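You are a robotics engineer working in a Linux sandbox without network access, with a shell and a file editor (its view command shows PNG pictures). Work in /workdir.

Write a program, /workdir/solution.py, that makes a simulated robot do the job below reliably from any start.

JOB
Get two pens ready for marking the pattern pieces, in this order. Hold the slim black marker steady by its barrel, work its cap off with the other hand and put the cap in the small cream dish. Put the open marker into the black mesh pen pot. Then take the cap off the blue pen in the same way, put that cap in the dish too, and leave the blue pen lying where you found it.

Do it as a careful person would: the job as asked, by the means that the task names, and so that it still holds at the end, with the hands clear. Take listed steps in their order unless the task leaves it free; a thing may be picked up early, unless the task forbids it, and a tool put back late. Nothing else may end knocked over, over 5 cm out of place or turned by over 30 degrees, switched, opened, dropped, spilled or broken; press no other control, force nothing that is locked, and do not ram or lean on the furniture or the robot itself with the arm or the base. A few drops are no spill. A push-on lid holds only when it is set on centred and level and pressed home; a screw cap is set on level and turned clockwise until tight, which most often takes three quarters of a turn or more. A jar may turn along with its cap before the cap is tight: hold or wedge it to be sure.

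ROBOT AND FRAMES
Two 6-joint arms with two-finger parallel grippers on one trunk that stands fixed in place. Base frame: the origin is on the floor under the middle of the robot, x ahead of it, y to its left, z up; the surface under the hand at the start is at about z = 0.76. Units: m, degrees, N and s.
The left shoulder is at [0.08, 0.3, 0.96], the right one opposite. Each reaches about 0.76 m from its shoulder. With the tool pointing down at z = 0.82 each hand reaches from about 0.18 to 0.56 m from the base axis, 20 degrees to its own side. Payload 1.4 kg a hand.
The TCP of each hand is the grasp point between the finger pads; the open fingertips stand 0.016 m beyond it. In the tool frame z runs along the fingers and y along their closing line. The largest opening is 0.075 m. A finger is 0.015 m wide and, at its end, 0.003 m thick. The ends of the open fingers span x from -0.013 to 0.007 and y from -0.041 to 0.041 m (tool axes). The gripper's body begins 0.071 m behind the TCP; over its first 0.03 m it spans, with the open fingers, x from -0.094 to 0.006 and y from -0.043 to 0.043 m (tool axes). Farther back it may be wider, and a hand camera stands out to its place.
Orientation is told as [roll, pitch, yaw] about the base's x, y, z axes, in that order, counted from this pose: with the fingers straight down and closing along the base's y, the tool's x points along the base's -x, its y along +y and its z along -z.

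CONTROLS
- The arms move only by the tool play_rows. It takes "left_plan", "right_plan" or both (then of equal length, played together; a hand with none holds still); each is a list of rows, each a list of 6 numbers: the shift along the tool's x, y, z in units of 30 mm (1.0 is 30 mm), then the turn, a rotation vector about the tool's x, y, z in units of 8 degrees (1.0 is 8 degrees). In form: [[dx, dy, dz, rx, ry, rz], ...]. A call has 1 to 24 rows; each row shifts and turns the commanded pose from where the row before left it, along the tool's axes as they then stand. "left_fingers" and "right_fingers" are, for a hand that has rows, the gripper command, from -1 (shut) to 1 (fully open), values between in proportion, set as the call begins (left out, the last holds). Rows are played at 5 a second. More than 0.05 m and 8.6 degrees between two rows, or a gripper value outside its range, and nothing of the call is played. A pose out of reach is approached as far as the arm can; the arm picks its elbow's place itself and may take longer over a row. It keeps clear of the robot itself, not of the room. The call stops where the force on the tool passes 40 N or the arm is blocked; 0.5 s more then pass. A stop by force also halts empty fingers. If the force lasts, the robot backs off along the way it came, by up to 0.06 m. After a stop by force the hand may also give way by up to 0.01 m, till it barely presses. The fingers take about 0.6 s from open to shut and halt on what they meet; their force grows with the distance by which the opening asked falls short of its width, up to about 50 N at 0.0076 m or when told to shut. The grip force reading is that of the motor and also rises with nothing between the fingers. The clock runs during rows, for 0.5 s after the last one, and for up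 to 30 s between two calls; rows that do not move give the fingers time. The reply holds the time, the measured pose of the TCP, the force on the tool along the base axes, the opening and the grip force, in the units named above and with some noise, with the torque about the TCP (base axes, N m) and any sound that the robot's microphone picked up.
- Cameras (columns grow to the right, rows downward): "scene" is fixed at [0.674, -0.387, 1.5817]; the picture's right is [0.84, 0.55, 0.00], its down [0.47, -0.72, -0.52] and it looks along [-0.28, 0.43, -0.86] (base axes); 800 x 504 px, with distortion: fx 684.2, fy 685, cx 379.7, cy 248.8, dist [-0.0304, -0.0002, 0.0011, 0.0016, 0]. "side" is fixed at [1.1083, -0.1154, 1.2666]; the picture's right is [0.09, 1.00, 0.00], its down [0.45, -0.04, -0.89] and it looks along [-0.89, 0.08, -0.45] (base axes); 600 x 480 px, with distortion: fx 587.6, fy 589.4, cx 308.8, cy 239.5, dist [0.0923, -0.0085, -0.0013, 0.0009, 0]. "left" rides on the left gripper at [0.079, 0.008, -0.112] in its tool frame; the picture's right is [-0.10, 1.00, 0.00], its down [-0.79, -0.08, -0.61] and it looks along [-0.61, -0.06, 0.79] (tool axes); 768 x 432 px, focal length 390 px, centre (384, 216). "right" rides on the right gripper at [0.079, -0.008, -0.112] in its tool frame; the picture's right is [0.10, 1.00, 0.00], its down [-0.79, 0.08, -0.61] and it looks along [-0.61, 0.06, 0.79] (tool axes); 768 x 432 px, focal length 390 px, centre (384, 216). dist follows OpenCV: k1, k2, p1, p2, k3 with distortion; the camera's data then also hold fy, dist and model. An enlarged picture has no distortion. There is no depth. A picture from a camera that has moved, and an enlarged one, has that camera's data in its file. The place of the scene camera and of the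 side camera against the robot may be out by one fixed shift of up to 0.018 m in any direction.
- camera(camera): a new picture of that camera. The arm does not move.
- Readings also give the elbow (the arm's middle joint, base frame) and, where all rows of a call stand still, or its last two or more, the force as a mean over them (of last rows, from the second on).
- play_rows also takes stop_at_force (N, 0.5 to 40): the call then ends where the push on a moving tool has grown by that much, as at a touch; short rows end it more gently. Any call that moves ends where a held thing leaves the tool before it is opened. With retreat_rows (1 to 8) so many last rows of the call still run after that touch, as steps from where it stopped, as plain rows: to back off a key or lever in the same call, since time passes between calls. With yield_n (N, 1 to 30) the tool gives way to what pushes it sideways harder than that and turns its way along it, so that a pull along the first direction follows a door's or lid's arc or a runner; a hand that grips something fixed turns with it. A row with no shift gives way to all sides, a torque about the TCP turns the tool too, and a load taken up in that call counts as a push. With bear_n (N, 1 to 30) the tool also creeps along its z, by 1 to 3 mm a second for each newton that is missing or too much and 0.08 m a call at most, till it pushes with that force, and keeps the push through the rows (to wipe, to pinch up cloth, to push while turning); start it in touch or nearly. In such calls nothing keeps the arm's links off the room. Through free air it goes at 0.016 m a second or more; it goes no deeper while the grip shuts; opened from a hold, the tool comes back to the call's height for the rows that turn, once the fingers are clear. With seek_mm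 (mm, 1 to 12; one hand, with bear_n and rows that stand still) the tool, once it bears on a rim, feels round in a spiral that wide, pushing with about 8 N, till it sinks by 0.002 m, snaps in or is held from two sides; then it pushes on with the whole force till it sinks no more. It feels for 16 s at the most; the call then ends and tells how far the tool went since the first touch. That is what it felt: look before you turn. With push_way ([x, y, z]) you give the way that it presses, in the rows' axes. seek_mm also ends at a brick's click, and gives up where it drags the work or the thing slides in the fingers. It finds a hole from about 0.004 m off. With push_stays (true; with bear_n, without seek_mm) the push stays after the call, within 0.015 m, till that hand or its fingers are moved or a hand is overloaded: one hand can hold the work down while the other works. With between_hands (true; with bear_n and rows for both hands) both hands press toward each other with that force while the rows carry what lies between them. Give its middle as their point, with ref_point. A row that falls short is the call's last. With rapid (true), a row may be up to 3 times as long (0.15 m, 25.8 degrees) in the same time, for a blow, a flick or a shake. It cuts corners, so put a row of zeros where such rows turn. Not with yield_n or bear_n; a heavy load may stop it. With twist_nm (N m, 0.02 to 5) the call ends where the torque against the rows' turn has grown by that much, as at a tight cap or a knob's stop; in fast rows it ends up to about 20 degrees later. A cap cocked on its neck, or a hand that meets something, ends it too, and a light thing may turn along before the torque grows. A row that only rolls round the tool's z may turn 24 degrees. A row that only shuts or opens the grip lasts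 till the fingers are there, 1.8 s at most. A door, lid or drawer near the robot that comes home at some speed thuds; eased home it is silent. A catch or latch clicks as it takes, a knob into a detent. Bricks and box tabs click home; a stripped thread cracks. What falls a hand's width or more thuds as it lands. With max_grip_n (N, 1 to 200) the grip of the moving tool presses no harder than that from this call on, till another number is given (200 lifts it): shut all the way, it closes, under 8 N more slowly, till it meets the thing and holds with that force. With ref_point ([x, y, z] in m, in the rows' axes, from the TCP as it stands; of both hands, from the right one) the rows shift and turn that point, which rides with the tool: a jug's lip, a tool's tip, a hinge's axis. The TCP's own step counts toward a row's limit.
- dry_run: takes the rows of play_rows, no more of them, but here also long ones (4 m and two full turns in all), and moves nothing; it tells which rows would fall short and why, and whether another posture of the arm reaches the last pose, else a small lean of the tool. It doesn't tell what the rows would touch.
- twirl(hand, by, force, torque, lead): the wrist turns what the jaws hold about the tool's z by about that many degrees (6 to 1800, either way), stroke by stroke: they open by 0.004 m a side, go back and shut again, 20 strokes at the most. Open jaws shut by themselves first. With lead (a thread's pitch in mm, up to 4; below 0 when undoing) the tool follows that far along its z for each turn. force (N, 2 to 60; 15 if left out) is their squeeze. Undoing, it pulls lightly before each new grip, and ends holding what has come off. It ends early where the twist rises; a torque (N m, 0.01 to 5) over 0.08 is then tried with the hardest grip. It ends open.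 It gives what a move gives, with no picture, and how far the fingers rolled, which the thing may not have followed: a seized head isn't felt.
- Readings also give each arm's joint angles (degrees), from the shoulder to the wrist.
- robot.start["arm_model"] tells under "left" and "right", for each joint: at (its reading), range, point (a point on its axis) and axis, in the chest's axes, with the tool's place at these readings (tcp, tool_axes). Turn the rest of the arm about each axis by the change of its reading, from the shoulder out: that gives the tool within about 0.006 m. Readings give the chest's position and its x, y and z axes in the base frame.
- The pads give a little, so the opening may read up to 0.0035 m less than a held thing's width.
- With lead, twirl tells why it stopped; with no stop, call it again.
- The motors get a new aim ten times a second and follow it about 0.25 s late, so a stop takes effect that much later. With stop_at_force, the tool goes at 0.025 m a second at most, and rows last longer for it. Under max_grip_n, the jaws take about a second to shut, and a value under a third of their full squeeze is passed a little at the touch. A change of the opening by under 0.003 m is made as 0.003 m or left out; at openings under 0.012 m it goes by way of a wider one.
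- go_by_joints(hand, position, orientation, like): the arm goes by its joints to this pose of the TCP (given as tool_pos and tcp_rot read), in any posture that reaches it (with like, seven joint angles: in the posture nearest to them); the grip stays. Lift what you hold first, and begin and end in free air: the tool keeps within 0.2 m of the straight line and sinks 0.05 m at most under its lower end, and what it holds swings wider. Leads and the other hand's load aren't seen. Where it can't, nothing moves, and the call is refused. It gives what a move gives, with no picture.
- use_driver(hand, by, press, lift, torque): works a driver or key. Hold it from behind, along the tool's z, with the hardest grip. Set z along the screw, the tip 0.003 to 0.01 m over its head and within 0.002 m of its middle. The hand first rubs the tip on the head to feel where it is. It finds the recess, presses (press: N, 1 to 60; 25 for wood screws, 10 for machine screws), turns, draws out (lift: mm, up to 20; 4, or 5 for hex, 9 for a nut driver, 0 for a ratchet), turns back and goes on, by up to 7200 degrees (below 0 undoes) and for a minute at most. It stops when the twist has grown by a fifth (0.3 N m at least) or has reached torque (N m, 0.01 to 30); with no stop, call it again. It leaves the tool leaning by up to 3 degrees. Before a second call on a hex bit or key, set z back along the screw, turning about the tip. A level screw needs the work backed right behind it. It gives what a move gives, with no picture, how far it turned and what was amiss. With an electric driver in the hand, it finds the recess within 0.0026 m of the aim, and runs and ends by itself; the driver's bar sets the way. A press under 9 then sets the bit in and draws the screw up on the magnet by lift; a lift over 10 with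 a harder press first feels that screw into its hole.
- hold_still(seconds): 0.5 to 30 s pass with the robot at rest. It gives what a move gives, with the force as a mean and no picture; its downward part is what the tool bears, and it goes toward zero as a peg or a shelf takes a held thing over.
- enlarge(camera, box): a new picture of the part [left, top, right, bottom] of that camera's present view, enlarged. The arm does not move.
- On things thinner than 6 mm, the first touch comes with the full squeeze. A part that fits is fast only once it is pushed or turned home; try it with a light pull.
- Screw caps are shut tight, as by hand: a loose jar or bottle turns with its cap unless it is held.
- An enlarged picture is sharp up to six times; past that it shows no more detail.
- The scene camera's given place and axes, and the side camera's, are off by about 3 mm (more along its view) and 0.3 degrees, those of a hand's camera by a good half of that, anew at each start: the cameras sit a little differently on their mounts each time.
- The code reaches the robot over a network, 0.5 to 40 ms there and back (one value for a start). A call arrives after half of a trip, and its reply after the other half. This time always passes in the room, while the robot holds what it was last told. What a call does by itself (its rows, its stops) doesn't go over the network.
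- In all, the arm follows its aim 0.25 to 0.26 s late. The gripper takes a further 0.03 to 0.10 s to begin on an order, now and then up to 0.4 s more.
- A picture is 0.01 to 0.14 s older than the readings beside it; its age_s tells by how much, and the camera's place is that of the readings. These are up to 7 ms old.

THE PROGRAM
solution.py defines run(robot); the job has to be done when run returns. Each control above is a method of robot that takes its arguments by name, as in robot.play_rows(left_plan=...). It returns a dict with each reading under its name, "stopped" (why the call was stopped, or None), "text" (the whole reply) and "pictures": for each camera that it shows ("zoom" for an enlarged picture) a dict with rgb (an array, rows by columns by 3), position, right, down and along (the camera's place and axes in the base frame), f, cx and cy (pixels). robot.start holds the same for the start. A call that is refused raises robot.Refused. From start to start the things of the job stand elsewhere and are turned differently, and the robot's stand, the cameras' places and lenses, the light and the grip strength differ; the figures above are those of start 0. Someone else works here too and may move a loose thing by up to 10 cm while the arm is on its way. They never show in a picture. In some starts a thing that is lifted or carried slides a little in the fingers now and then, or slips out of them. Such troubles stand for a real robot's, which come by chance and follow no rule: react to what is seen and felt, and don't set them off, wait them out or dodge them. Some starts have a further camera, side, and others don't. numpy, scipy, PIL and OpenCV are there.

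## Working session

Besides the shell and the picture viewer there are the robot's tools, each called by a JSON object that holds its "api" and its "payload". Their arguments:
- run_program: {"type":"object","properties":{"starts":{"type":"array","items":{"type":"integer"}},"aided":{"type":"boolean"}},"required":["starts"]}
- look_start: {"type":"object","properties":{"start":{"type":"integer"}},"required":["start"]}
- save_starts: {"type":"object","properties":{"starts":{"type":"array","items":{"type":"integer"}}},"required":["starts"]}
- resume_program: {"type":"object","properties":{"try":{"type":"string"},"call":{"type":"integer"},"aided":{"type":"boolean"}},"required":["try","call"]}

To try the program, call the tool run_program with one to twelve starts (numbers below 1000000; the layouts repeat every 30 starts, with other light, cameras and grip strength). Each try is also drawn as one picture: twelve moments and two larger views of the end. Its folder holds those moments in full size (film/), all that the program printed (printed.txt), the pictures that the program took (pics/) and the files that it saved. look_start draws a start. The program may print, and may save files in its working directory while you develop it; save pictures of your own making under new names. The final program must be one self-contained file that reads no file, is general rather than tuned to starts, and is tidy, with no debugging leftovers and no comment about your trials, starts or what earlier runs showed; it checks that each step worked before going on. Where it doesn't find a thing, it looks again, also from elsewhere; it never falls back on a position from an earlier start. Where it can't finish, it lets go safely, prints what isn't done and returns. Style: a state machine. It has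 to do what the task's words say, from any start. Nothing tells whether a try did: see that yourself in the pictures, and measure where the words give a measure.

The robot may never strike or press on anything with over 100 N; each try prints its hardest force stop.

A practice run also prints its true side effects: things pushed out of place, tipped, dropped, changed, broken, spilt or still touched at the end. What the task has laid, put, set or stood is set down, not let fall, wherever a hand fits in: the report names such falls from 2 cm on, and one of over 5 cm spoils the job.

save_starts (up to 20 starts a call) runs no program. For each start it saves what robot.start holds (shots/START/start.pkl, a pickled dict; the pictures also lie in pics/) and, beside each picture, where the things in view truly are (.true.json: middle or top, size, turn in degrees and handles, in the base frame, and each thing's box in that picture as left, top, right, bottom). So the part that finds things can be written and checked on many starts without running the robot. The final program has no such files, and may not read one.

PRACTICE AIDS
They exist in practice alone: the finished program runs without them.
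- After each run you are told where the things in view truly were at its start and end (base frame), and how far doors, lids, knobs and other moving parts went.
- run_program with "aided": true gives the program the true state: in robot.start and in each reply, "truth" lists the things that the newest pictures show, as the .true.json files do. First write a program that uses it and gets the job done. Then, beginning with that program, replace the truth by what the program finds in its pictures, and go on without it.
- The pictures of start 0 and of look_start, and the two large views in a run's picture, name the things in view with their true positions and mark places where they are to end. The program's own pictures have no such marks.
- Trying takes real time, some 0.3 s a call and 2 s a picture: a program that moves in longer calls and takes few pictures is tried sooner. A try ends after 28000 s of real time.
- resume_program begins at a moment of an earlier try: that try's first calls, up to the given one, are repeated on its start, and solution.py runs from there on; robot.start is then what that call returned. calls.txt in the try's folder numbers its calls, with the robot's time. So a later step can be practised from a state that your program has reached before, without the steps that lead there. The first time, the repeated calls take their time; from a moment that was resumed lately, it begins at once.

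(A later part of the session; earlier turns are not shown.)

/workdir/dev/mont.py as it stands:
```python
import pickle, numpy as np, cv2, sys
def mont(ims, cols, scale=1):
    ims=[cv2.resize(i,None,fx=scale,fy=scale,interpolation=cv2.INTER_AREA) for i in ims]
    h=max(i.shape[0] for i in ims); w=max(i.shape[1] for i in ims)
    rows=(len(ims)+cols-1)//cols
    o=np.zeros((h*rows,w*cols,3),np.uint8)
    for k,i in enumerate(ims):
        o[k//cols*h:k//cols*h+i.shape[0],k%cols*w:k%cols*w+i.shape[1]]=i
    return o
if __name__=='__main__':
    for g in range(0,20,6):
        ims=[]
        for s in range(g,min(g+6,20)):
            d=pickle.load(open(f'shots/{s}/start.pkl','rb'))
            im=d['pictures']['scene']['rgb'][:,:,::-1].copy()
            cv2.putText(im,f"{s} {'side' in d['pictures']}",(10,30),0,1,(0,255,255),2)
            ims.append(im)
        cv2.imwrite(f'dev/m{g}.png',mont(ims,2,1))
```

```bash
cd /workdir; cat dev/src/g_plan.py; cat dev/spy.py dev/wrapper.py dev/cfg.py dev/sm.py dev/build.sh dev/ed.py
```

```text
# ---------------------------------------------------------------------------- planning

APPROACH_OPENING, RELEASE_OPENING, HOLD_OPENING = 0.034, 0.022, 0.012
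STANDOFF, HOVER = 0.05, 0.001
CAP_GRIP, REAR_GRIP, MIDDLE_GRIP = 0.060, -0.048, -0.028
USUAL_PULL, HARDEST_PULL = 12, 24
FEASIBLE = 25


def pinch(place, slant, depth):
    """A rod in the tool's frame that is pinched at a place, so deep behind the fingertips, with
    its axis turned by `slant` from the tool's x toward its z."""
    axis = turn(1, -np.asarray(slant))[..., 0]
    point = np.array([0.002 - 0.4 * depth, 0, FINGERTIP - depth])
    return Rod(point - np.asarray(place)[..., None] * axis, axis)


def tool_pose(rod, held, roll):
    """The tool pose that puts a held rod at a pose. At roll 0 the fingers come from above."""
    def frame(axis, side):
        side = unit(side - (side * axis).sum(-1, keepdims=True) * axis)
        return np.stack([axis, side, np.cross(axis, side)], -1)

    in_tool = frame(held.axis, np.where(held.axis[..., :1] < 0, -1, 1) * np.array([0.0, 1, 0]))
    rotation = frame(rod.axis, np.cross(rod.axis, UP)) @ turn(0, roll) @ transposed(in_tool)
    return rod.origin - apply(rotation, held.origin), rotation


def gripped(part, rod, pose):
    """The load of a hand at a pose that has shut on a part."""
    held = rod.into(*pose)
    held = Rod(held.origin * [1, 0, 1], unit(held.axis * [1, 0, 1]))
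    return Load(part, held, float((pinch(0, 0, 0.006).origin - held.origin) @ held.axis))


def backed_off(pose, distance):
    return pose[0] - distance * pose[1][..., 2], pose[1]


def raised(pose, height):
    return pose[0] + np.asarray(height)[..., None] * UP, pose[1]


def fingertip_height(pose, opening):
    corners = np.array([[x, side * (opening / 2 + 0.002), FINGERTIP]
                        for x in (-0.005, 0.005) for side in (-1, 1)])
    return pose[0][..., 2] + (pose[1][..., 2, :] @ corners.T).min(-1)


def lowered_onto(pose, load, level):
    """A pose shifted down until the load or a fingertip is at a level."""
    rod = load.rod.out_of(*pose)
    ends = np.minimum(*(rod.at(place)[..., 2] for place in load.part.span)) - load.part.radii[1]
    return raised(pose, level - np.minimum(ends, fingertip_height(pose, HOLD_OPENING)))


def cheapest(plans):
    return min(plans, key=lambda plan: plan[0])


class Planner:
    """Chooses poses that are well within reach and clear of everything. Each plan comes with
    its cost first; one that costs more than FEASIBLE must not be carried out."""

    def __init__(self, rig):
        self.rig = rig
        self.pull = USUAL_PULL

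    def strain(self, arm, pose, opening, load=None, low=False):
        """The cost of a pose, its joint angles and its balls. A low hand may touch down."""
        q, margin = arm.solve(*pose)
        centres, radii = self.rig.body(arm, q, opening, load)
        room, height = self.rig.room_gaps(centres, radii), centres[..., 2] - radii - TABLE
        if low:
            room[..., :8] += 0.008
            height[..., :4] += 0.03
            height[..., 4:8] += 0.01
        gap = np.minimum(room, height).min(-1)
        cost = 30 * shortfall(margin, 4 * DEG) + 3 * shortfall(margin, 16 * DEG)
        cost += 80 * shortfall(gap, 0.012) + 3 * shortfall(gap, 0.02 if low else 0.035)
        return cost, q, (centres, radii)

    def pick(self, arm, rod, places, flip):
        """How to pinch a lying part between two places, the first of which is the better, with
        the hand one way round (flip 0) or the other (flip pi): (cost, tool pose)."""
        level = self.rig.on_surface(rod.at(places[0]))[2] + HOVER
        liked = 20 * DEG * (-1 if places[0] > 0 else 1) * np.cos(flip)

        def poses(rows):
            place, tilt, roll = rows.T
            pose = tool_pose(rod, pinch(place, flip + tilt, 0.006), roll)
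            return raised(pose, level - fingertip_height(pose, RELEASE_OPENING))

        def cost(rows):
            place, tilt, roll = rows.T
            pose = poses(rows)
            down, q, _ = self.strain(arm, pose, RELEASE_OPENING, low=True)
            above = self.strain(arm, raised(pose, STANDOFF), APPROACH_OPENING)[0]
            return (down + 0.5 * above + np.square((tilt - liked) / (25 * DEG))
                    + np.square(roll / (8 * DEG)) + np.square((place - places[0]) / 0.02)
                    + 0.3 * q[..., 5] ** 2)

        best, least = search(cost, [min(places), -50 * DEG, -22 * DEG],
                             [max(places), 50 * DEG, 22 * DEG], 500, 6)
        return least, poses(best)

    def meeting(self, holder, load, start, place, slants):
        """Where a held pen meets the other hand, which is to pinch it at a place with a slant from
        one of the given ranges: (cost, the holder's joints, the other hand's load, its roll)."""
        rig, taker = self.rig, self.rig.other(holder)
        pull = self.pull * np.sign(place - load.place)

        def layout(rows):
            x, y, z, heading, pitch, roll, taker_roll, slant = rows.T
            rod = Rod(np.stack([x, y, TABLE + z], -1), direction(heading, pitch))
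            grip = Load(load.part, pinch(place, slant, 0.011), place)
            return rod, tool_pose(rod, load.rod, roll), tool_pose(rod, grip.rod, taker_roll), grip

        def full_cost(rows):
            rod, held, taken, grip = layout(rows)
            total, q, holder_balls = self.strain(holder, held, HOLD_OPENING, load)
            total += 0.3 * np.square(q - start).sum(-1) + 4 * length(held[0] - holder.pose_at(start)[0])
            waiting = backed_off(taken, STANDOFF)
            for pose in (waiting, taken):
                strain, taker_q, balls = self.strain(taker, pose, APPROACH_OPENING)
                gaps = ball_gaps(*balls, *holder_balls)
                gaps[:, :12, -LOAD_BALLS:] = 1
                gap = gaps.min((1, 2))
                total += 0.6 * strain + 80 * shortfall(gap, 0.018) + 3 * shortfall(gap, 0.04)
            # When the cap lets go, both arms spring to where they are commanded.
            sprung = []
            for arm, joints, hold, force in ((holder, q, load, -pull), (taker, taker_q, grip, pull)):
                pose = arm.pose_at(pushing(joints, hold.point, force * hold.rod.axis))
                part = (cap_of if hold.by_cap else bare)(load.part.name, load.part.colour)
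                strain, _, balls = self.strain(arm, pose, HOLD_OPENING, Load(part, hold.rod, hold.place))
                total += 0.5 * strain + 0.5 * rig.hazard(pose[0])
                sprung += balls
            total += 40 * shortfall(ball_gaps(*sprung).min((1, 2)), 0.015)
            sight = unit(rod.at(place) - waiting[0] - waiting[1] @ CAMERA_IN_TOOL)
            total += 3 * shortfall(np.abs((sight * held[1][..., 1]).sum(-1)), 0.65)
            total += 3 * shortfall(-sight[:, 2], 0.6)
            total += np.max([rig.hazard(rod.at(end)) for end in (REAR, 0, CAP_TOP)], axis=0)
            return total + 25 * rows[:, 2]

        def cost(rows):
            _, held, taken, _ = layout(rows)
            margin = np.minimum(holder.solve(*held)[1], taker.solve(*taken)[1])
            total = 1e4 - margin
            within = np.flatnonzero(margin > 0)[:1500]
            if len(within):
                total[within] = full_cost(rows[within])
            return total

        heading = load.rod.out_of(*holder.pose_at(start)).heading
        least, best = cheapest(search(cost, [0.25, -0.22, 0.035, heading - np.pi, -0.7, -1.4, -1.5, low],
                                      [0.62, 0.22, 0.19, heading + np.pi, 0.7, 1.4, 1.5, high], 2400, 12)[::-1]
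                               for low, high in slants)
        _, held, _, grip = layout(best)
        return least, holder.solve(*held)[0], grip, best[6]

    def lay(self, arm, load, point, spread, heading=None):
        """How to lay a load down with its middle on a point, or within `spread` of it, and if
        possible with a heading: (cost, tool pose)."""
        def poses(rows):
            swing, pitch, roll, x, y = rows.T
            axis = direction((heading or 0) + swing, pitch)
            rod = Rod(point + np.stack([x, y, 0 * x], -1) - load.part.middle * axis, axis)
            return lowered_onto(tool_pose(rod, load.rod, roll), load, point[2])

        def cost(rows):
            swing, pitch, roll, x, y = rows.T
            pose = poses(rows)
            total, q, _ = self.strain(arm, pose, RELEASE_OPENING, low=True)
            total += 0.5 * self.strain(arm, raised(pose, STANDOFF), RELEASE_OPENING, low=True)[0]
            along = self.rig.body(arm, q, load=load)[0][:, -LOAD_BALLS:]
            room = self.rig.room_gaps(along, load.part.radii[1]).min(-1)
            total += 4 * shortfall(room, min(0.8 * spread, 0.06)) + (x ** 2 + y ** 2) / spread ** 2
            total += np.square(pitch * np.ptp(load.part.span) / 0.008) + np.square(roll / (18 * DEG))
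            if spread > DISH_RADIUS:
                total += self.rig.hazard(along).max(-1)
            if heading is None:
                return total + 0.2 * np.square(q[:, 4:]).sum(-1)
            return total + 8 * np.abs(np.sin(swing)) + 5 * np.abs(swing)

        limit = np.array([np.pi, 40 * DEG, 40 * DEG, spread, spread])
        level_seeds = np.linspace(-np.pi, np.pi, 37)[:, None] * np.eye(5)[0]
        best, least = search(cost, -limit, limit, 1200, 10, level_seeds)
        return least, poses(best)

    def stand_in_pot(self, arm, load):
        """How to stand a held pen in the pot, free end down: (cost, pose inside, pose above)."""
        def poses(rows):
            heading, lean, roll = rows.T
            axis = np.sign(load.place - load.free_end) * direction(heading, np.pi / 2 - lean)
            above = self.rig.pot + (POT_HEIGHT + 0.03) * UP
            inside = self.rig.pot + POT_FLOOR * UP - 0.05 * np.tan(lean)[..., None] * direction(heading)
            return [tool_pose(Rod(point - load.free_end * axis, axis), load.rod, roll)
                    for point in (inside + max(0, 0.112 - abs(load.place - load.free_end)) * UP, above)]

        def cost(rows):
            inside, above = poses(rows)
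            total, q, _ = self.strain(arm, inside, RELEASE_OPENING, low=True)
            total += self.strain(arm, above, RELEASE_OPENING)[0]
            total += 1000 * shortfall(abs(load.place - load.free_end), 0.11)
            return total + np.square((rows[:, 1] - 12 * DEG) / (12 * DEG)) + 0.2 * np.square(q[:, 4:]).sum(-1)

        best, least = search(cost, [-np.pi, 2 * DEG, -np.pi], [np.pi, 26 * DEG, np.pi])
        return (least, *poses(best))

    def make_way(self, arm, poses):
        """Joint angles at which an arm with a load is clear of poses of the other arm."""
        other = self.rig.other(arm)
        taken = [self.strain(other, pose, APPROACH_OPENING)[2] for pose in (other.pose, *poses)]

        def cost(rows):
            pose = arm.pose_at(arm.q + rows)
            total, _, balls = self.strain(arm, pose, HOLD_OPENING, arm.load)
            gap = np.min([ball_gaps(*balls, *others).min((1, 2)) for others in taken], axis=0)
            total += 30 * shortfall(gap, 0.08) + self.rig.hazard(balls[0][:, -LOAD_BALLS:]).max(-1)
            return total + 5 * (pose[0][:, 2] - TABLE) + 2 * length(rows)

        return arm.q + search(cost, [-0.7] * 6, [0.7] * 6, 900, 10, np.zeros((1, 6)))[0]
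import pickle, time, copy, numpy as np, os, io, builtins
NAMES={'black':'pattern marker','blue':'blue fabric pen','red':'red fabric pen'}
class Spy:
    """logs calls and truth for development"""
    def __init__(s,robot):
        s.r=robot; s.start=robot.start; s.Refused=robot.Refused; s.n=0; s.log=[]; s.truth=s.things(robot.start); s.t=0
        s.off=np.zeros(3); s.known={}; s.before=None; s.job=None; s.out=open('dbg.txt','w'); s.note_moves()
    def P(s,*a): print(f'[{s.n}]',*a,file=s.out,flush=True)
    def things(s,r):
        t=r.get('truth') or []
        return t if isinstance(t,list) else t['things']
    def note_moves(s):
        held=[NAMES[a.load.part.colour] for a in s.job.rig.arms if a.load] if s.job else []
        for t in s.truth:
            n=t['name']
            if n in ('pen cap','pattern weight') or 'moves' in t: continue
            o=s.known.get(n)
            if n in held: s.known.pop(n,None); continue
            if o is None: s.known[n]=t; continue
            d=np.subtract(t['centre'],o['centre']); dy=(t.get('yaw',0)-o.get('yaw',0)+90)%180-90
            if np.abs(d).max()>(.012 if n=='pattern marker' and t['centre'][2]>.8 else .0035) or ('fabric pen' in n and abs(dy)>4): s.P('MOVED',n,1000*d,dy); s.known[n]=t
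    def __getattr__(s,name):
        def f(**k):
            if s.before: s.before(s,name,k)
            s.n+=1
            try: r=getattr(s.r,name)(**k)
            except s.Refused as e: s.P('REFUSED',name,e); raise
            if r.get('pictures'): s.truth=s.things(r); s.note_moves()
            if r.get('stopped') or r.get('heard'): s.P('STOP' if r.get('stopped') else 'HEARD',r.get('stopped') or '',r.get('heard') or '',r.get('left_gripper_width'),r.get('right_gripper_width'))
            s.t=r.get('time_s',s.t)
            s.log.append((s.n,name,k,{a:b for a,b in r.items() if a!='pictures'}))
            return r
        return f
    def save_view(s,tag,v,rig,**more):
        d=dict(v.__dict__); d['rgb']=np.clip(v.rgb,0,255).astype(np.float16 if tag=='over' else np.uint8); d['clear']=v.clear.astype(np.uint8)
        arms={a.name:dict(q=a.q,pose=a.pose,opening=a.opening,hulls=a.hand_hulls(),load=None if a.load is None else (a.load.part.name,a.load.part.span,a.load.rod.origin,a.load.rod.axis,a.load.place)) for a in rig.arms}
        pickle.dump(dict(view=d,truth=s.truth,arms=arms,base=(s.off,np.eye(3)),dish=rig.dish,pot=rig.pot,state=s.job.state.name,**more),open(f'v{s.n:03d}_{tag}.pkl','wb'))
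class Pk(pickle.Pickler):
    big={}
    def persistent_id(s,o):
        if isinstance(o,Spy): return 'robot'
        if isinstance(o,np.ndarray) and o.size>200000:
            if id(o) not in s.big: s.big[id(o)]=o; np.save(f'big{id(o)}.npy',o)
            return f'big{id(o)}.npy'
def load_job(f,spy):
    class U(pickle.Unpickler):
        def persistent_load(s,p): return spy if p=='robot' else np.load(os.path.dirname(f)+'/'+p)
    job,spy.off,spy.n=U(open(f,'rb')).load(); return job
def hook(sol,spy):
    np.set_printoptions(precision=1,suppress=True,linewidth=200)
    P=spy.P; L=sol.length
    def after(cls,name,fn):
        o=getattr(cls,name)
        def w(*a,**k): r=o(*a,**k); fn(r,*a,**k); return r
        setattr(cls,name,w)
    R=sol.Rig
    after(R,'overview',lambda v,rig:spy.save_view('over',v,rig))
    after(R,'scene_close_up',lambda v,rig,p,r:spy.save_view('zoom',v,rig,point=p))
    after(R,'hand_view',lambda v,rig,arm:spy.save_view(arm.name,v,rig))
    sol.print=lambda *a:(P('PRINT',*a),builtins.print(*a))
    st=sol.Job.step
    def step(job):
        spy.job=job; P('==',job.state.name,'%.0fs'%spy.t)
        if job.surveyed and not spy.off.any() and 'pen pot' in spy.known and 'button dish' in spy.known:
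            spy.off=(job.rig.pot+job.rig.dish-spy.known['pen pot']['centre']-spy.known['button dish']['centre'])/2*[1,1,0]
        if job.surveyed: Pk(open(f'job{spy.n:03d}.pkl','wb')).dump((job,spy.off,spy.n))
        return st(job)
    sol.Job.step=step
    def err(part,rod):
        cap=part.span[0]>0
        c=[np.array(t['centre'])+spy.off for t in spy.truth if t['name']==('pen cap' if cap else NAMES[part.colour])]
        p=rod.at(.058 if cap else 0)
        return None if not c else 1000*(min(c,key=lambda c:L(c-p))-p)
    def held(r,views,load,pose):
        e=err(load.part,(r or load).rod.out_of(*pose))
        P('  held',None if r is None else 'slide %.1f pivot %.1f'%(1000*(r.place-load.place),np.degrees(np.cross(load.rod.axis,r.rod.axis)[1])),'err',None if e is None else e@pose[1])
    after(sol,'fit_held',held)
    after(sol,'score_in_pot',lambda r,*a:P('  in pot %.2f'%r))
    after(sol,'find_in_dish',lambda r,v,d,c:P('  in dish',c.colour,None if r is None else 1000*(r.at(.058)-d)[:2]))
    after(sol.Lookout,'find_lying',lambda r,s,part,*a:P('  find',part.name,'%.2f'%r[1],None if r[0] is None else err(part,r[0])))
    after(sol.Lookout,'find_again',lambda r,s,part,rod,v:P('  again',part.name,None if r is None else (1000*(r.at(part.middle)-rod.at(part.middle)))[:2]))
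    after(sol.Job,'choose_grip',lambda r,*a:P('  grip',r[0].name,r[1],round(r[2])))
    depth=[0]; oc=sol.Job.onward_cost
    def onward(job,arm,load,start):
        depth[0]+=1; r=oc(job,arm,load,start); depth[0]-=1
        if not depth[0]: P('  option',arm.name,'%.3f'%load.place,load.rod.axis,'%.1f'%r)
        return r
    sol.Job.onward_cost=onward
    for n in ('dish_plan','goal_plan'): after(sol.Job,n,lambda r,j,arm,l,n=n:depth[0] or P(' ',n,'%.1f'%r[0],np.degrees(arm.solve(*r[1])[0]).round()))
    after(sol.Job,'meeting_plan',lambda r,j,arm,l,s:depth[0] or P('  meet %.1f'%r[0],np.degrees(r[1]).round(),(1000*arm.pose_at(r[1])[0]).round(),r[2].rod.axis))
    g=R.grip
    def grip(rig,arm):
        p=arm.pose[0]; h=sol.fingertip_height(arm.pose,arm.opening)-sol.TABLE; r=g(rig,arm); P('  shut',arm.name,arm.opening,'tips %.1f'%(1000*h),'shift',1000*(arm.pose[0]-p)); return r
    R.grip=grip
    lg=R.let_go
    def let_go(rig,arm,o):
        if arm.load: rod=arm.load.rod.out_of(*arm.pose); P('  let go',arm.load.part.name,'ends z',1000*(rod.at(arm.load.part.span)[:,2]-sol.TABLE))
        lg(rig,arm,o)
    R.let_go=let_go
    l=sol.Calibration.learn
    def learn(self,arm,picture,view):
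        p0,R0=arm.pose; ok=l(self,arm,picture,view); p,Rr=arm.pose
        if ok:
            S=self.sightings[-1]; tp=self.pivot+(1+self.values[2])*(S[5]-self.pivot); v=self.hand_view(arm,picture); dR=S[6]@v.rotation.T
            e=tp+dR@(p-v.position)-p
            if L(e)>.003 or (self.count(arm)>3 and L(p-p0)>.002): P('  learn',arm.name,'change',(p-p0)*1000,'resid',e*1000)
        else: P('  learn',arm.name,'failed')
        return ok
    sol.Calibration.learn=learn
import sys; sys.path.insert(0,'/workdir/dev')
import sol, spy as S, numpy as np, pickle, traceback, cfg
def run(robot):
    spy=S.Spy(robot); S.hook(sol,spy)
    try:
        job=S.load_job(cfg.RESUME,spy) if robot.start['time_s']>5 else sol.Job(spy)
        spy.job=job; cfg.prepare(sol,spy,job); job.run()
    except Exception: traceback.print_exc(file=spy.out); print('CRASH')
    pickle.dump(spy.log,open('log.pkl','wb')); spy.out.close()
RESUME=''
def prepare(sol,spy,job): pass
import sys,glob,re
for n in range(int(sys.argv[1]),int(sys.argv[-1])+1):
  for d in glob.glob('/workdir/runs/%03d_*'%n):
    print('#####',d.split('/')[-1]); st=''; out=[]; crash=False
    for l in open(d+'/dbg.txt'):
        l=re.sub(r' +',' ',l.rstrip()); f=[float(x) for x in re.findall(r'-?\d+\.?\d*',l)][1:]
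        if 'Traceback' in l: crash=True
        if '] == ' in l: st=l.split()[2]; continue
        k=l.split()[1] if len(l.split())>1 else ''
        show=crash or k in('MOVED','STOP','REFUSED','PRINT','grip','learn') or k=='HEARD' and 'pop' not in l
        if k=='held': show=('None' not in l and (abs(f[0])>5 or abs(f[1])>3)) or (len(f)>=3 and max(map(abs,f[-3:]))>5)
        if k=='find': show=f[0]<1.12 or (len(f)>3 and st!='SURVEY' and max(map(abs,f[1:]))>5)
        if k=='again': show='None' in l or max(map(abs,f))>5
        if k=='shut': show=max(map(abs,f[2:]))>3.5 or (st.startswith('FETCH') and not -.5<f[1]<2.6) or f[0]<.008
        if k in('meet','dish_plan','goal_plan'): show=f[0]>8
        if k=='in': show='pot' in l or 'None' in l or max(map(abs,f))>30
        if k=='let': show=min(f)>(24 if 'cap' in l else 12)
        if show: print(' ',st[:10],l[:170])
cd /workdir/dev; cat src/*.py > sol.py
def sub(f,*pairs):
    p='/workdir/dev/src/'+f; s=open(p).read()
    for a,b in zip(pairs[::2],pairs[1::2]):
        assert s.count(a)==1,(f,s.count(a),a)
        s=s.replace(a,b)
    open(p,'w').write(s)
```

```bash
cd /workdir; ls runs; ls runs/010_start4 | head -100 | tr '\n' ' '; grep -n "STOP\|HEARD\|==\|REFUSED\|PRINT" runs/010_start4/dbg.txt
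```

```text
002_start0
003_start0
004_start0
004_start1
004_start10
005_start0
005_start9
006_start3
007_start3
008_start3
009_start0
010_start1
010_start10
010_start2
010_start4
010_start5
010_start6
big140225736723888.npy big140225736724752.npy big140225736725808.npy big140225736727440.npy big140225736727920.npy big140225736731376.npy calls.txt dbg.txt film film.png job035.pkl job059.pkl job078.pkl job084.pkl job100.pkl job120.pkl job146.pkl job161.pkl job167.pkl job170.pkl job177.pkl job199.pkl job235.pkl job236.pkl log.pkl pics printed.txt solution.py v005_over.pkl v009_left.pkl v012_left.pkl v015_left.pkl v018_left.pkl v023_right.pkl v026_right.pkl v029_right.pkl v032_right.pkl v034_zoom.pkl v035_zoom.pkl v036_zoom.pkl v040_left.pkl v041_zoom.pkl v042_zoom.pkl v045_left.pkl v046_zoom.pkl v047_zoom.pkl v050_left.pkl v051_zoom.pkl v052_zoom.pkl v060_zoom.pkl v061_zoom.pkl v064_zoom.pkl v065_zoom.pkl v068_right.pkl v069_zoom.pkl v070_zoom.pkl v073_right.pkl v074_zoom.pkl v075_zoom.pkl v085_zoom.pkl v086_zoom.pkl v090_left.pkl v091_zoom.pkl v092_zoom.pkl v097_left.pkl v098_zoom.pkl v099_zoom.pkl v103_left.pkl v104_zoom.pkl v105_zoom.pkl v110_left.pkl v111_zoom.pkl v112_zoom.pkl v119_zoom.pkl v120_zoom.pkl v121_zoom.pkl v125_right.pkl v126_zoom.pkl v127_zoom.pkl v130_right.pkl v131_zoom.pkl v132_zoom.pkl v139_right.pkl v140_zoom.pkl v141_zoom.pkl v147_zoom.pkl v148_zoom.pkl v151_zoom.pkl v152_zoom.pkl v155_left.pkl v156_zoom.pkl v157_zoom.pkl v169_zoom.pkl v170_zoom.pkl v178_zoom.pkl v179_zoom.pkl v187_left.pkl v188_zoom.pkl v189_zoom.pkl v196_left.pkl 1:[0] == SURVEY 0s
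5:[35] == FETCH_PEN 64s
14:[59] == JOIN_HANDS 94s
21:[78] == PULL_CAP 125s
22:[84] HEARD  pop 0.0116 0.0093
23:[84] == DISH_CAP 130s
28:[100] == POT_BARREL 151s
35:[120] == FETCH_PEN 194s
46:[146] == JOIN_HANDS 238s
53:[161] == PULL_CAP 261s
54:[165] STOP stopped in row 1 (left hand): the arm was blocked; the commanded pose is now the measured one  0.0118 0.0089
55:[167] PRINT Setback in PULL_CAP: a move was stopped: stopped in row 1 (left hand): the arm was blocked; the commanded pose is now the measured one
56:[167] == RECOVER 266s
57:[170] == PULL_CAP 268s
58:[177] HEARD  pop 0.0123 0.0089
59:[177] == DISH_CAP 273s
66:[199] == RETURN_BARREL 308s
78:[235] == FETCH_BARREL 352s
80:[236] == CHECK_ALL 352s
86:[255] PRINT The job is done.
```

```bash
cd /workdir; cat dev/src/c_view.py dev/src/d_calib.py; cat dev/tl.py dev/sv.py
```

```text
# ---------------------------------------------------------------------------- pictures

def blur(image, sigma):
    return cv2.GaussianBlur(image, (0, 0), sigma)


def masked_blur(image, mask, sigma):
    return blur(image * mask, sigma) / (blur(mask, sigma) + 1e-4)


def ring_points(middle, radius, height):
    return np.r_[middle[:2], TABLE + height] + radius * direction(np.arange(24) * 15 * DEG)


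def plane_grid(middle, half, step, height=TABLE):
    """Points on a level square; rows run along x and columns along y."""
    ticks = np.arange(-round(half / step), round(half / step) + 1) * step
    x, y = np.meshgrid(middle[0] + ticks, middle[1] + ticks, indexing="ij")
    return np.stack([x, y, np.full_like(x, height)], -1)


class View:
    """A picture without distortion, its camera's pose, and the pixels that show the room."""

    def __init__(self, picture):
        self.rgb = np.asarray(picture["rgb"], np.float32)
        self.position = np.array(picture["position"], float)
        axes = np.array([picture["right"], picture["down"], picture["along"]], float).T
        self.rotation = Rotation.from_matrix(axes).as_matrix()
        self.focal = float(picture["f"])
        self.centre = np.array([picture["cx"], picture["cy"]], float) - 0.5
        self.size = np.array(self.rgb.shape[1::-1])
        self.clear = np.pad(np.ones(self.size[::-1] - 4, np.float32), 2)

    def project(self, points):
        local = (points - self.position) @ self.rotation
        slope = local[..., :2] / np.maximum(local[..., 2:], 1e-3)
        return np.clip(slope, -8, 8) * self.focal + self.centre

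    def ground(self, pixels, height=TABLE):
        """Where the rays through pixels meet a level plane."""
        slope = (np.asarray(pixels) - self.centre) / self.focal
        rays = slope @ self.rotation.T[:2] + self.rotation[:, 2]
        return self.position + rays * (height - self.position[2]) / rays[..., 2:]

    def sample(self, image, points):
        """The values of an image of this view's size at a table of world points."""
        return cv2.remap(image, self.project(points).astype(np.float32), None, cv2.INTER_LINEAR)

    def share_seen(self, points):
        return float(self.sample(self.clear, points[None]).mean())

    def duplicate(self):
        view = copy.copy(self)
        view.clear = self.clear.copy()
        return view

    def hide_hull(self, points, border=7):
        if ((points - self.position) @ self.rotation[:, 2]).min() > 0.005:
            hull = cv2.convexHull(self.project(points).astype(np.int32))
            cv2.fillConvexPoly(self.clear, hull, 0)
            cv2.polylines(self.clear, [hull], True, 0, border)

    def hide_balls(self, centres, radii):
        angles = np.linspace(0, 2 * np.pi, 12, endpoint=False)[:, None]
        for centre, radius in zip(centres, radii):
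            ray = unit(centre - self.position)
            across = unit(np.cross(ray, self.rotation[:, 1]))
            ring = np.cos(angles) * across + np.sin(angles) * np.cross(ray, across)
            self.hide_hull(centre + radius * ring)

    def flat(self, grid):
        """The picture laid onto a grid of world points, and the mask of what it shows there."""
        middle = grid[grid.shape[0] // 2, grid.shape[1] // 2]
        cell = length(grid[1, 0] - grid[0, 0]) * self.focal / length(middle - self.position)
        smooth = blur(self.rgb, np.clip(0.4 * cell, 0.3, 1.5))
        return self.sample(smooth, grid), (self.sample(self.clear, grid) > 0.99).astype(np.float32)


def stitch(whole, tiles):
    """One view with twice the detail of the picture `whole`, from enlarged parts of it."""
    base = cv2.resize(np.asarray(whole["rgb"], np.float32), None, fx=2, fy=2)
    view = View(dict(whole, rgb=base, f=2 * whole["f"], cx=2 * whole["cx"], cy=2 * whole["cy"]))
    total, weights = np.zeros_like(base), np.zeros(base.shape[:2], np.float32)
    for tile in map(View, tiles):
        scale = view.focal / tile.focal
        warp = np.c_[scale * np.eye(2), view.centre - scale * tile.centre]
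        feather = cv2.distanceTransform(tile.clear.astype(np.uint8), cv2.DIST_L2, 3)
        rgb, weight = (cv2.warpAffine(a, warp, tuple(view.size)) for a in (tile.rgb, feather))
        gain = np.median((base[weight > 0] + 1) / (rgb[weight > 0] + 1), axis=0)
        total += rgb * gain * weight[..., None]
        weights += weight
    view.rgb = np.where(weights[..., None] > 0, total / np.maximum(weights, 1e-6)[..., None], base)
    view.clear *= weights > 0
    return view


# ---------------------------------------------------------------------------- calibration

class Calibration:
    """Fits the errors of the arms and cameras to the hands' pictures of the table top."""

    CELL = 0.00125
    # The expected size of: the scene camera's tilt and distance; the trunk's shift and turn; the
    # joints' sag and slack; and, for each arm, its joints' offsets, its camera's mount and its tilt.
    SPREAD = np.r_[[0.35 * DEG] * 2, 0.015, 0.014, 0.014, 0.005,
                   DEG * np.r_[0.25, 0.25, 1, 0, 0.3, 0.3, 0.4, 0, 0, [0.1] * 6],
                   np.tile(np.r_[DEG * np.array([1, 0.7, 1, 2.5, 2, 2.5]),
                                 [0.001] * 3, [0.15 * DEG] * 3, [0.25 * DEG] * 2], 2)]
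    POSE_NOISE = np.r_[[0.0005] * 3, [0.08 * DEG] * 5]

    def __init__(self, scene, arms):
        self.scene, self.arms = copy.copy(scene), arms
        self.pivot = scene.ground(scene.size * [0.5, 0.65])
        self.grid = plane_grid((0.55, 0.0), 0.47, self.CELL)
        red = likeness(scene.flat(self.grid + CLOTH_HEIGHT * UP)[0], "red") > 0.5
        cloth = cv2.morphologyEx(red.astype(np.uint8), cv2.MORPH_OPEN, np.ones((15, 15)))
        self.grid[..., 2] += CLOTH_HEIGHT * cloth
        self.even = 1 - cv2.morphologyEx(cloth, cv2.MORPH_GRADIENT, np.ones((9, 9)))
        self.map = self.marbling(scene)
        self.values = np.zeros(len(self.SPREAD))
        self.sightings = []
        self.table_points = np.zeros((0, 2))

    def marbling(self, view):
        """The fine pattern of the table and the cloth, without the outlines of things on them."""
        rgb, mask = view.flat(self.grid)
        outlines = sum(np.square(slope).sum(-1) for slope in slopes(rgb)) > 0.2 ** 2
        mask *= self.even * cv2.erode(1 - outlines.astype(np.uint8), np.ones((5, 5)))
        shade = np.log(rgb.mean(2) + 8)
        detail = masked_blur(shade, mask, 1.0) - masked_blur(shade, mask, 4)
        return mask * detail / np.sqrt(masked_blur(detail ** 2, mask, 4) + 0.03 ** 2), mask

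    def match(self, view, half, reach, stride):
        """For patches of the table: where the view puts them, by how much they lie elsewhere
        in the map, and a matrix that weighs that shift."""
        (known, known_mask), (seen, seen_mask) = self.map, self.marbling(view)
        window, edge = (2 * half + 1,) * 2, half + reach
        usable = (cv2.blur(known_mask, window) > 0.7) & (cv2.blur(seen_mask, window) > 0.75)
        usable &= length(self.grid - view.position) < 3.5 * (view.position[2] - TABLE)
        matches = []
        for i, j in np.argwhere(usable[edge:-edge:stride, edge:-edge:stride]) * stride + edge:
            fit = cv2.matchTemplate(known[i - edge:i + edge + 1, j - edge:j + edge + 1],
                                    seen[i - half:i + half + 1, j - half:j + half + 1],
                                    cv2.TM_CCOEFF_NORMED)
            a, b = np.unravel_index(fit.argmax(), fit.shape)
            if fit[a, b] > 0.55 and 0 < min(a, b) and max(a, b) < 2 * reach:
                first, second = (np.array(np.gradient(f, axis=(-2, -1), edge_order=2)) for f in (
                    fit[a - 1:a + 2, b - 1:b + 2], np.gradient(fit[a - 1:a + 2, b - 1:b + 2], edge_order=2)))
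                bends, axes = np.linalg.eigh(-second[..., 1, 1])
                if bends[0] > 0.01:
                    peak = np.array([a, b]) - reach + axes @ (first[:, 1, 1] @ axes / bends)
                    sharpness = np.minimum(np.sqrt(bends / (1.05 - fit[a, b])), 0.8) / 0.0002
                    matches.append((self.grid[i, j], self.CELL * np.r_[peak, 0], (axes * sharpness).T))
        return [np.array(column) for column in zip(*matches)] if len(matches) >= 12 else None

    def scene_view(self, view, errors=None):
        """A view of the scene camera with its tilt and distance put right."""
        tilt_x, tilt_y, stretch = self.values[:3] if errors is None else errors
        tilt = from_rotvec([tilt_x, tilt_y, 0])
        view = copy.copy(view)
        view.position = self.pivot + (1 + stretch) * tilt @ (self.scene.position - self.pivot)
        view.rotation = tilt @ self.scene.rotation
        return view

    def register(self, view):
        """The view's true pose and the scene camera's tilt, with their covariance; or None."""
        guess, view = view, copy.copy(view)
        errors, prior = np.zeros(9), np.r_[[0.05] * 3, [0.2] * 3, [0.02] * 2, 0.001]
        first_reach = 40 if len(self.sightings) < 8 else 16
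        for half, reach, stride in ((16, first_reach, 14), (13, 4, 10), (13, 3, 10)):
            matches = self.match(view, half, reach, stride)
            if matches is None:
                return None
            points, shifts, _ = matches
            agree = cv2.findHomography(1000 * points[:, :2], 1000 * (points + shifts)[:, :2],
                                       cv2.RANSAC, 1.8)[1]
            if agree is None or agree.sum() < 12:
                return None
            points, shifts, weights = (column[agree[:, 0] > 0] for column in matches)
            pixels, scene_pixels = view.project(points), self.scene.project(points + shifts)

            def misfit(x):
                view.position = guess.position + x[:3]
                view.rotation = from_rotvec(x[3:6]) @ guess.rotation
                heights = points[:, 2:] + x[8] * (points[:, 2:] > TABLE)
                gaps = (view.ground(pixels, heights)
                        - self.scene_view(self.scene, [*x[6:8], 0]).ground(scene_pixels, heights))
                return np.r_[apply(weights, gaps[:, :2]).ravel(), x / prior]

            fit = least_squares(misfit, errors, loss="soft_l1", x_scale=0.01, max_nfev=25)
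            errors = fit.x
            good = length(misfit(errors)[:-9].reshape(-1, 2)) < 2.5
        if good.sum() < 25:
            return None
        points = points[good, :2]
        crowded = (length(points[:, None] - points) < 0.02).sum(1) >= 6
        self.table_points = np.vstack([self.table_points, points[crowded]])
        return view, errors[6:8], 4 * np.linalg.inv(fit.jac.T @ fit.jac)[:8, :8]

    @staticmethod
    def camera_pose(arm, read_q, lag, position, rotation):
        """The true pose of a hand's camera, from the pose that the robot gives for it."""
        read_position, read_rotation = forward(arm.side, read_q)
        tool, axes = arm.pose_at(read_q + arm.offsets + arm.sag * sag_shape(read_q) + arm.slack * lag)
        back = transposed(read_rotation)
        return (tool + apply(axes, apply(back, position - read_position) + arm.mount[:3]),
                axes @ from_rotvec(arm.mount[3:]) @ back @ rotation)

    def hand_view(self, arm, picture):
        view = View(picture)
        view.position, view.rotation = self.camera_pose(arm, arm.read_q, arm.lag,
                                                        view.position, view.rotation)
        return view

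    def learn(self, arm, picture, view):
        """Refine the calibration by one more picture. Tells whether the picture was of use."""
        found = self.register(view)
        if found is None:
            return False
        true, tilt, covariance = found
        given = View(picture)
        weight = np.linalg.inv(np.linalg.cholesky(covariance + np.diag(self.POSE_NOISE ** 2)))
        self.sightings.append((arm, arm.read_q, arm.lag, given.position, given.rotation,
                               true.position, true.rotation, tilt, weight))
        self.fit()
        return True

    def count(self, arm):
        return sum(sighting[0] is arm for sighting in self.sightings)

    def adopt(self, values):
        self.values = values
        for arm, own in zip(self.arms, values[21:].reshape(2, 14)):
            arm.sag, arm.slack = values[9:15], values[15:21]
            arm.offsets, arm.mount = own[:6], own[6:12]
            foot = np.array([0.06, 0.3 * arm.side, 0.9])
            arm.base_turn = from_rotvec(values[6:9] + [*own[12:], 0])
            arm.base_shift = values[3:6] + turn(2, values[8]) @ foot - arm.base_turn @ foot

    def fit(self):
        batches = [(arm, [np.array(column) for column in zip(*(s[1:] for s in self.sightings
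                                                               if s[0] is arm))])
                   for arm in self.arms if self.count(arm)]

        def misfit(x):
            self.adopt(x * self.SPREAD)
            parts = [x]
            for arm, (*readings, positions, rotations, tilts, weights) in batches:
                position, rotation = self.camera_pose(arm, *readings)
                gaps = np.c_[self.pivot + (1 + self.values[2]) * (positions - self.pivot) - position,
                             to_rotvec(rotations @ transposed(rotation)), tilts - self.values[:2]]
                parts.append(apply(weights, gaps).ravel())
            return np.concatenate(parts)

        start = self.values / np.maximum(self.SPREAD, 1e-9)
        self.adopt(least_squares(misfit, start, loss="soft_l1", f_scale=2, max_nfev=15,
                                 ftol=1e-4).x * self.SPREAD)
import sys,pickle,json,glob,time; sys.path.insert(0,'/workdir/dev')
from sol import *
from mont import mont
np.set_printoptions(precision=1,suppress=True,linewidth=200)
def load(f):
    d=pickle.load(open(f,'rb')); v=View.__new__(View); v.__dict__=d['view']; v.rgb=v.rgb.astype(np.float32); v.clear=v.clear.astype(np.float32); d['v']=v
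    for t in d['truth']:
        t['w']=d['base'][1]@np.array(t['centre'])+d['base'][0]*[1,1,0]
    return d
def start_view(s,cam='scene'):
    d=pickle.load(open(f'/workdir/shots/{s}/start.pkl','rb')); c=d['pictures'][cam]
    K=np.array([[c['f'],0,c['cx']-.5],[0,c['fy'],c['cy']-.5],[0,0,1]]); K2=K.copy(); K2[1,1]=c['f']
    v=View(dict(c,rgb=cv2.undistort(c['rgb'],K,np.array(c['dist']),None,K2)))
    class R: start=d
    Rig(R).hide_arms(v)
    return v,json.load(open(f'/workdir/shots/{s}/pics/000_scene.true.json'))['things']
def true_pen(T,name,key='centre'):
    b=[t for t in T if t['name']==name]
    caps=[np.array(t[key]) for t in T if t['name']=='pen cap']
    if not b or not caps: return None
    b=np.array(b[0][key]); c=min(caps,key=lambda c:abs(length(c-b)-.058))
    return Rod(b,unit(c-b)) if abs(length(c-b)-.058)<.004 else None
def show(v): return np.ascontiguousarray((255*(np.clip(v.rgb,0,255)[:,:,::-1]/255)**.7*(0.6+0.4*v.clear[...,None])).astype(np.uint8))
def draw(im,v,part,rod,col=(0,255,0)):
    s=np.linspace(*part.span,25); P=rod.at(s); n=unit(np.cross(P-v.position,rod.axis))*part.radius(s)[:,None]
    for u in v.project(np.vstack([P+n,P-n])): cv2.circle(im,(int(u[0]+.5),int(u[1]+.5)),1,col,-1)
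def drawring(im,v,c,r,h,col=(0,255,0)):
    for u in v.project(np.r_[c[:2],TABLE+h]+r*direction(np.linspace(0,6.28,30))): cv2.circle(im,(int(u[0]+.5),int(u[1]+.5)),1,col,-1)
from tl import *
import sys
run='/workdir/runs/%03d_start%d'%tuple(map(int,sys.argv[1].split(':'))); ims=[]
for n in sys.argv[4:]:
    f=glob.glob(run+'/v%03d_*.pkl'%int(n))[0]; im=show(load(f)['v']); im=cv2.resize(im,(768,432 if im.shape[1]==768 else 484))[:432] if im.shape[1]==768 else cv2.resize(im,(686,432))
    im=np.pad(im,((0,0),(0,768-im.shape[1]),(0,0))); cv2.putText(im,f.split('/')[-1][:-4],(5,25),0,.8,(0,255,255),2); ims.append(im)
cv2.imwrite('/workdir/dev/v.png',mont(ims,int(sys.argv[2]),float(sys.argv[3])))
```

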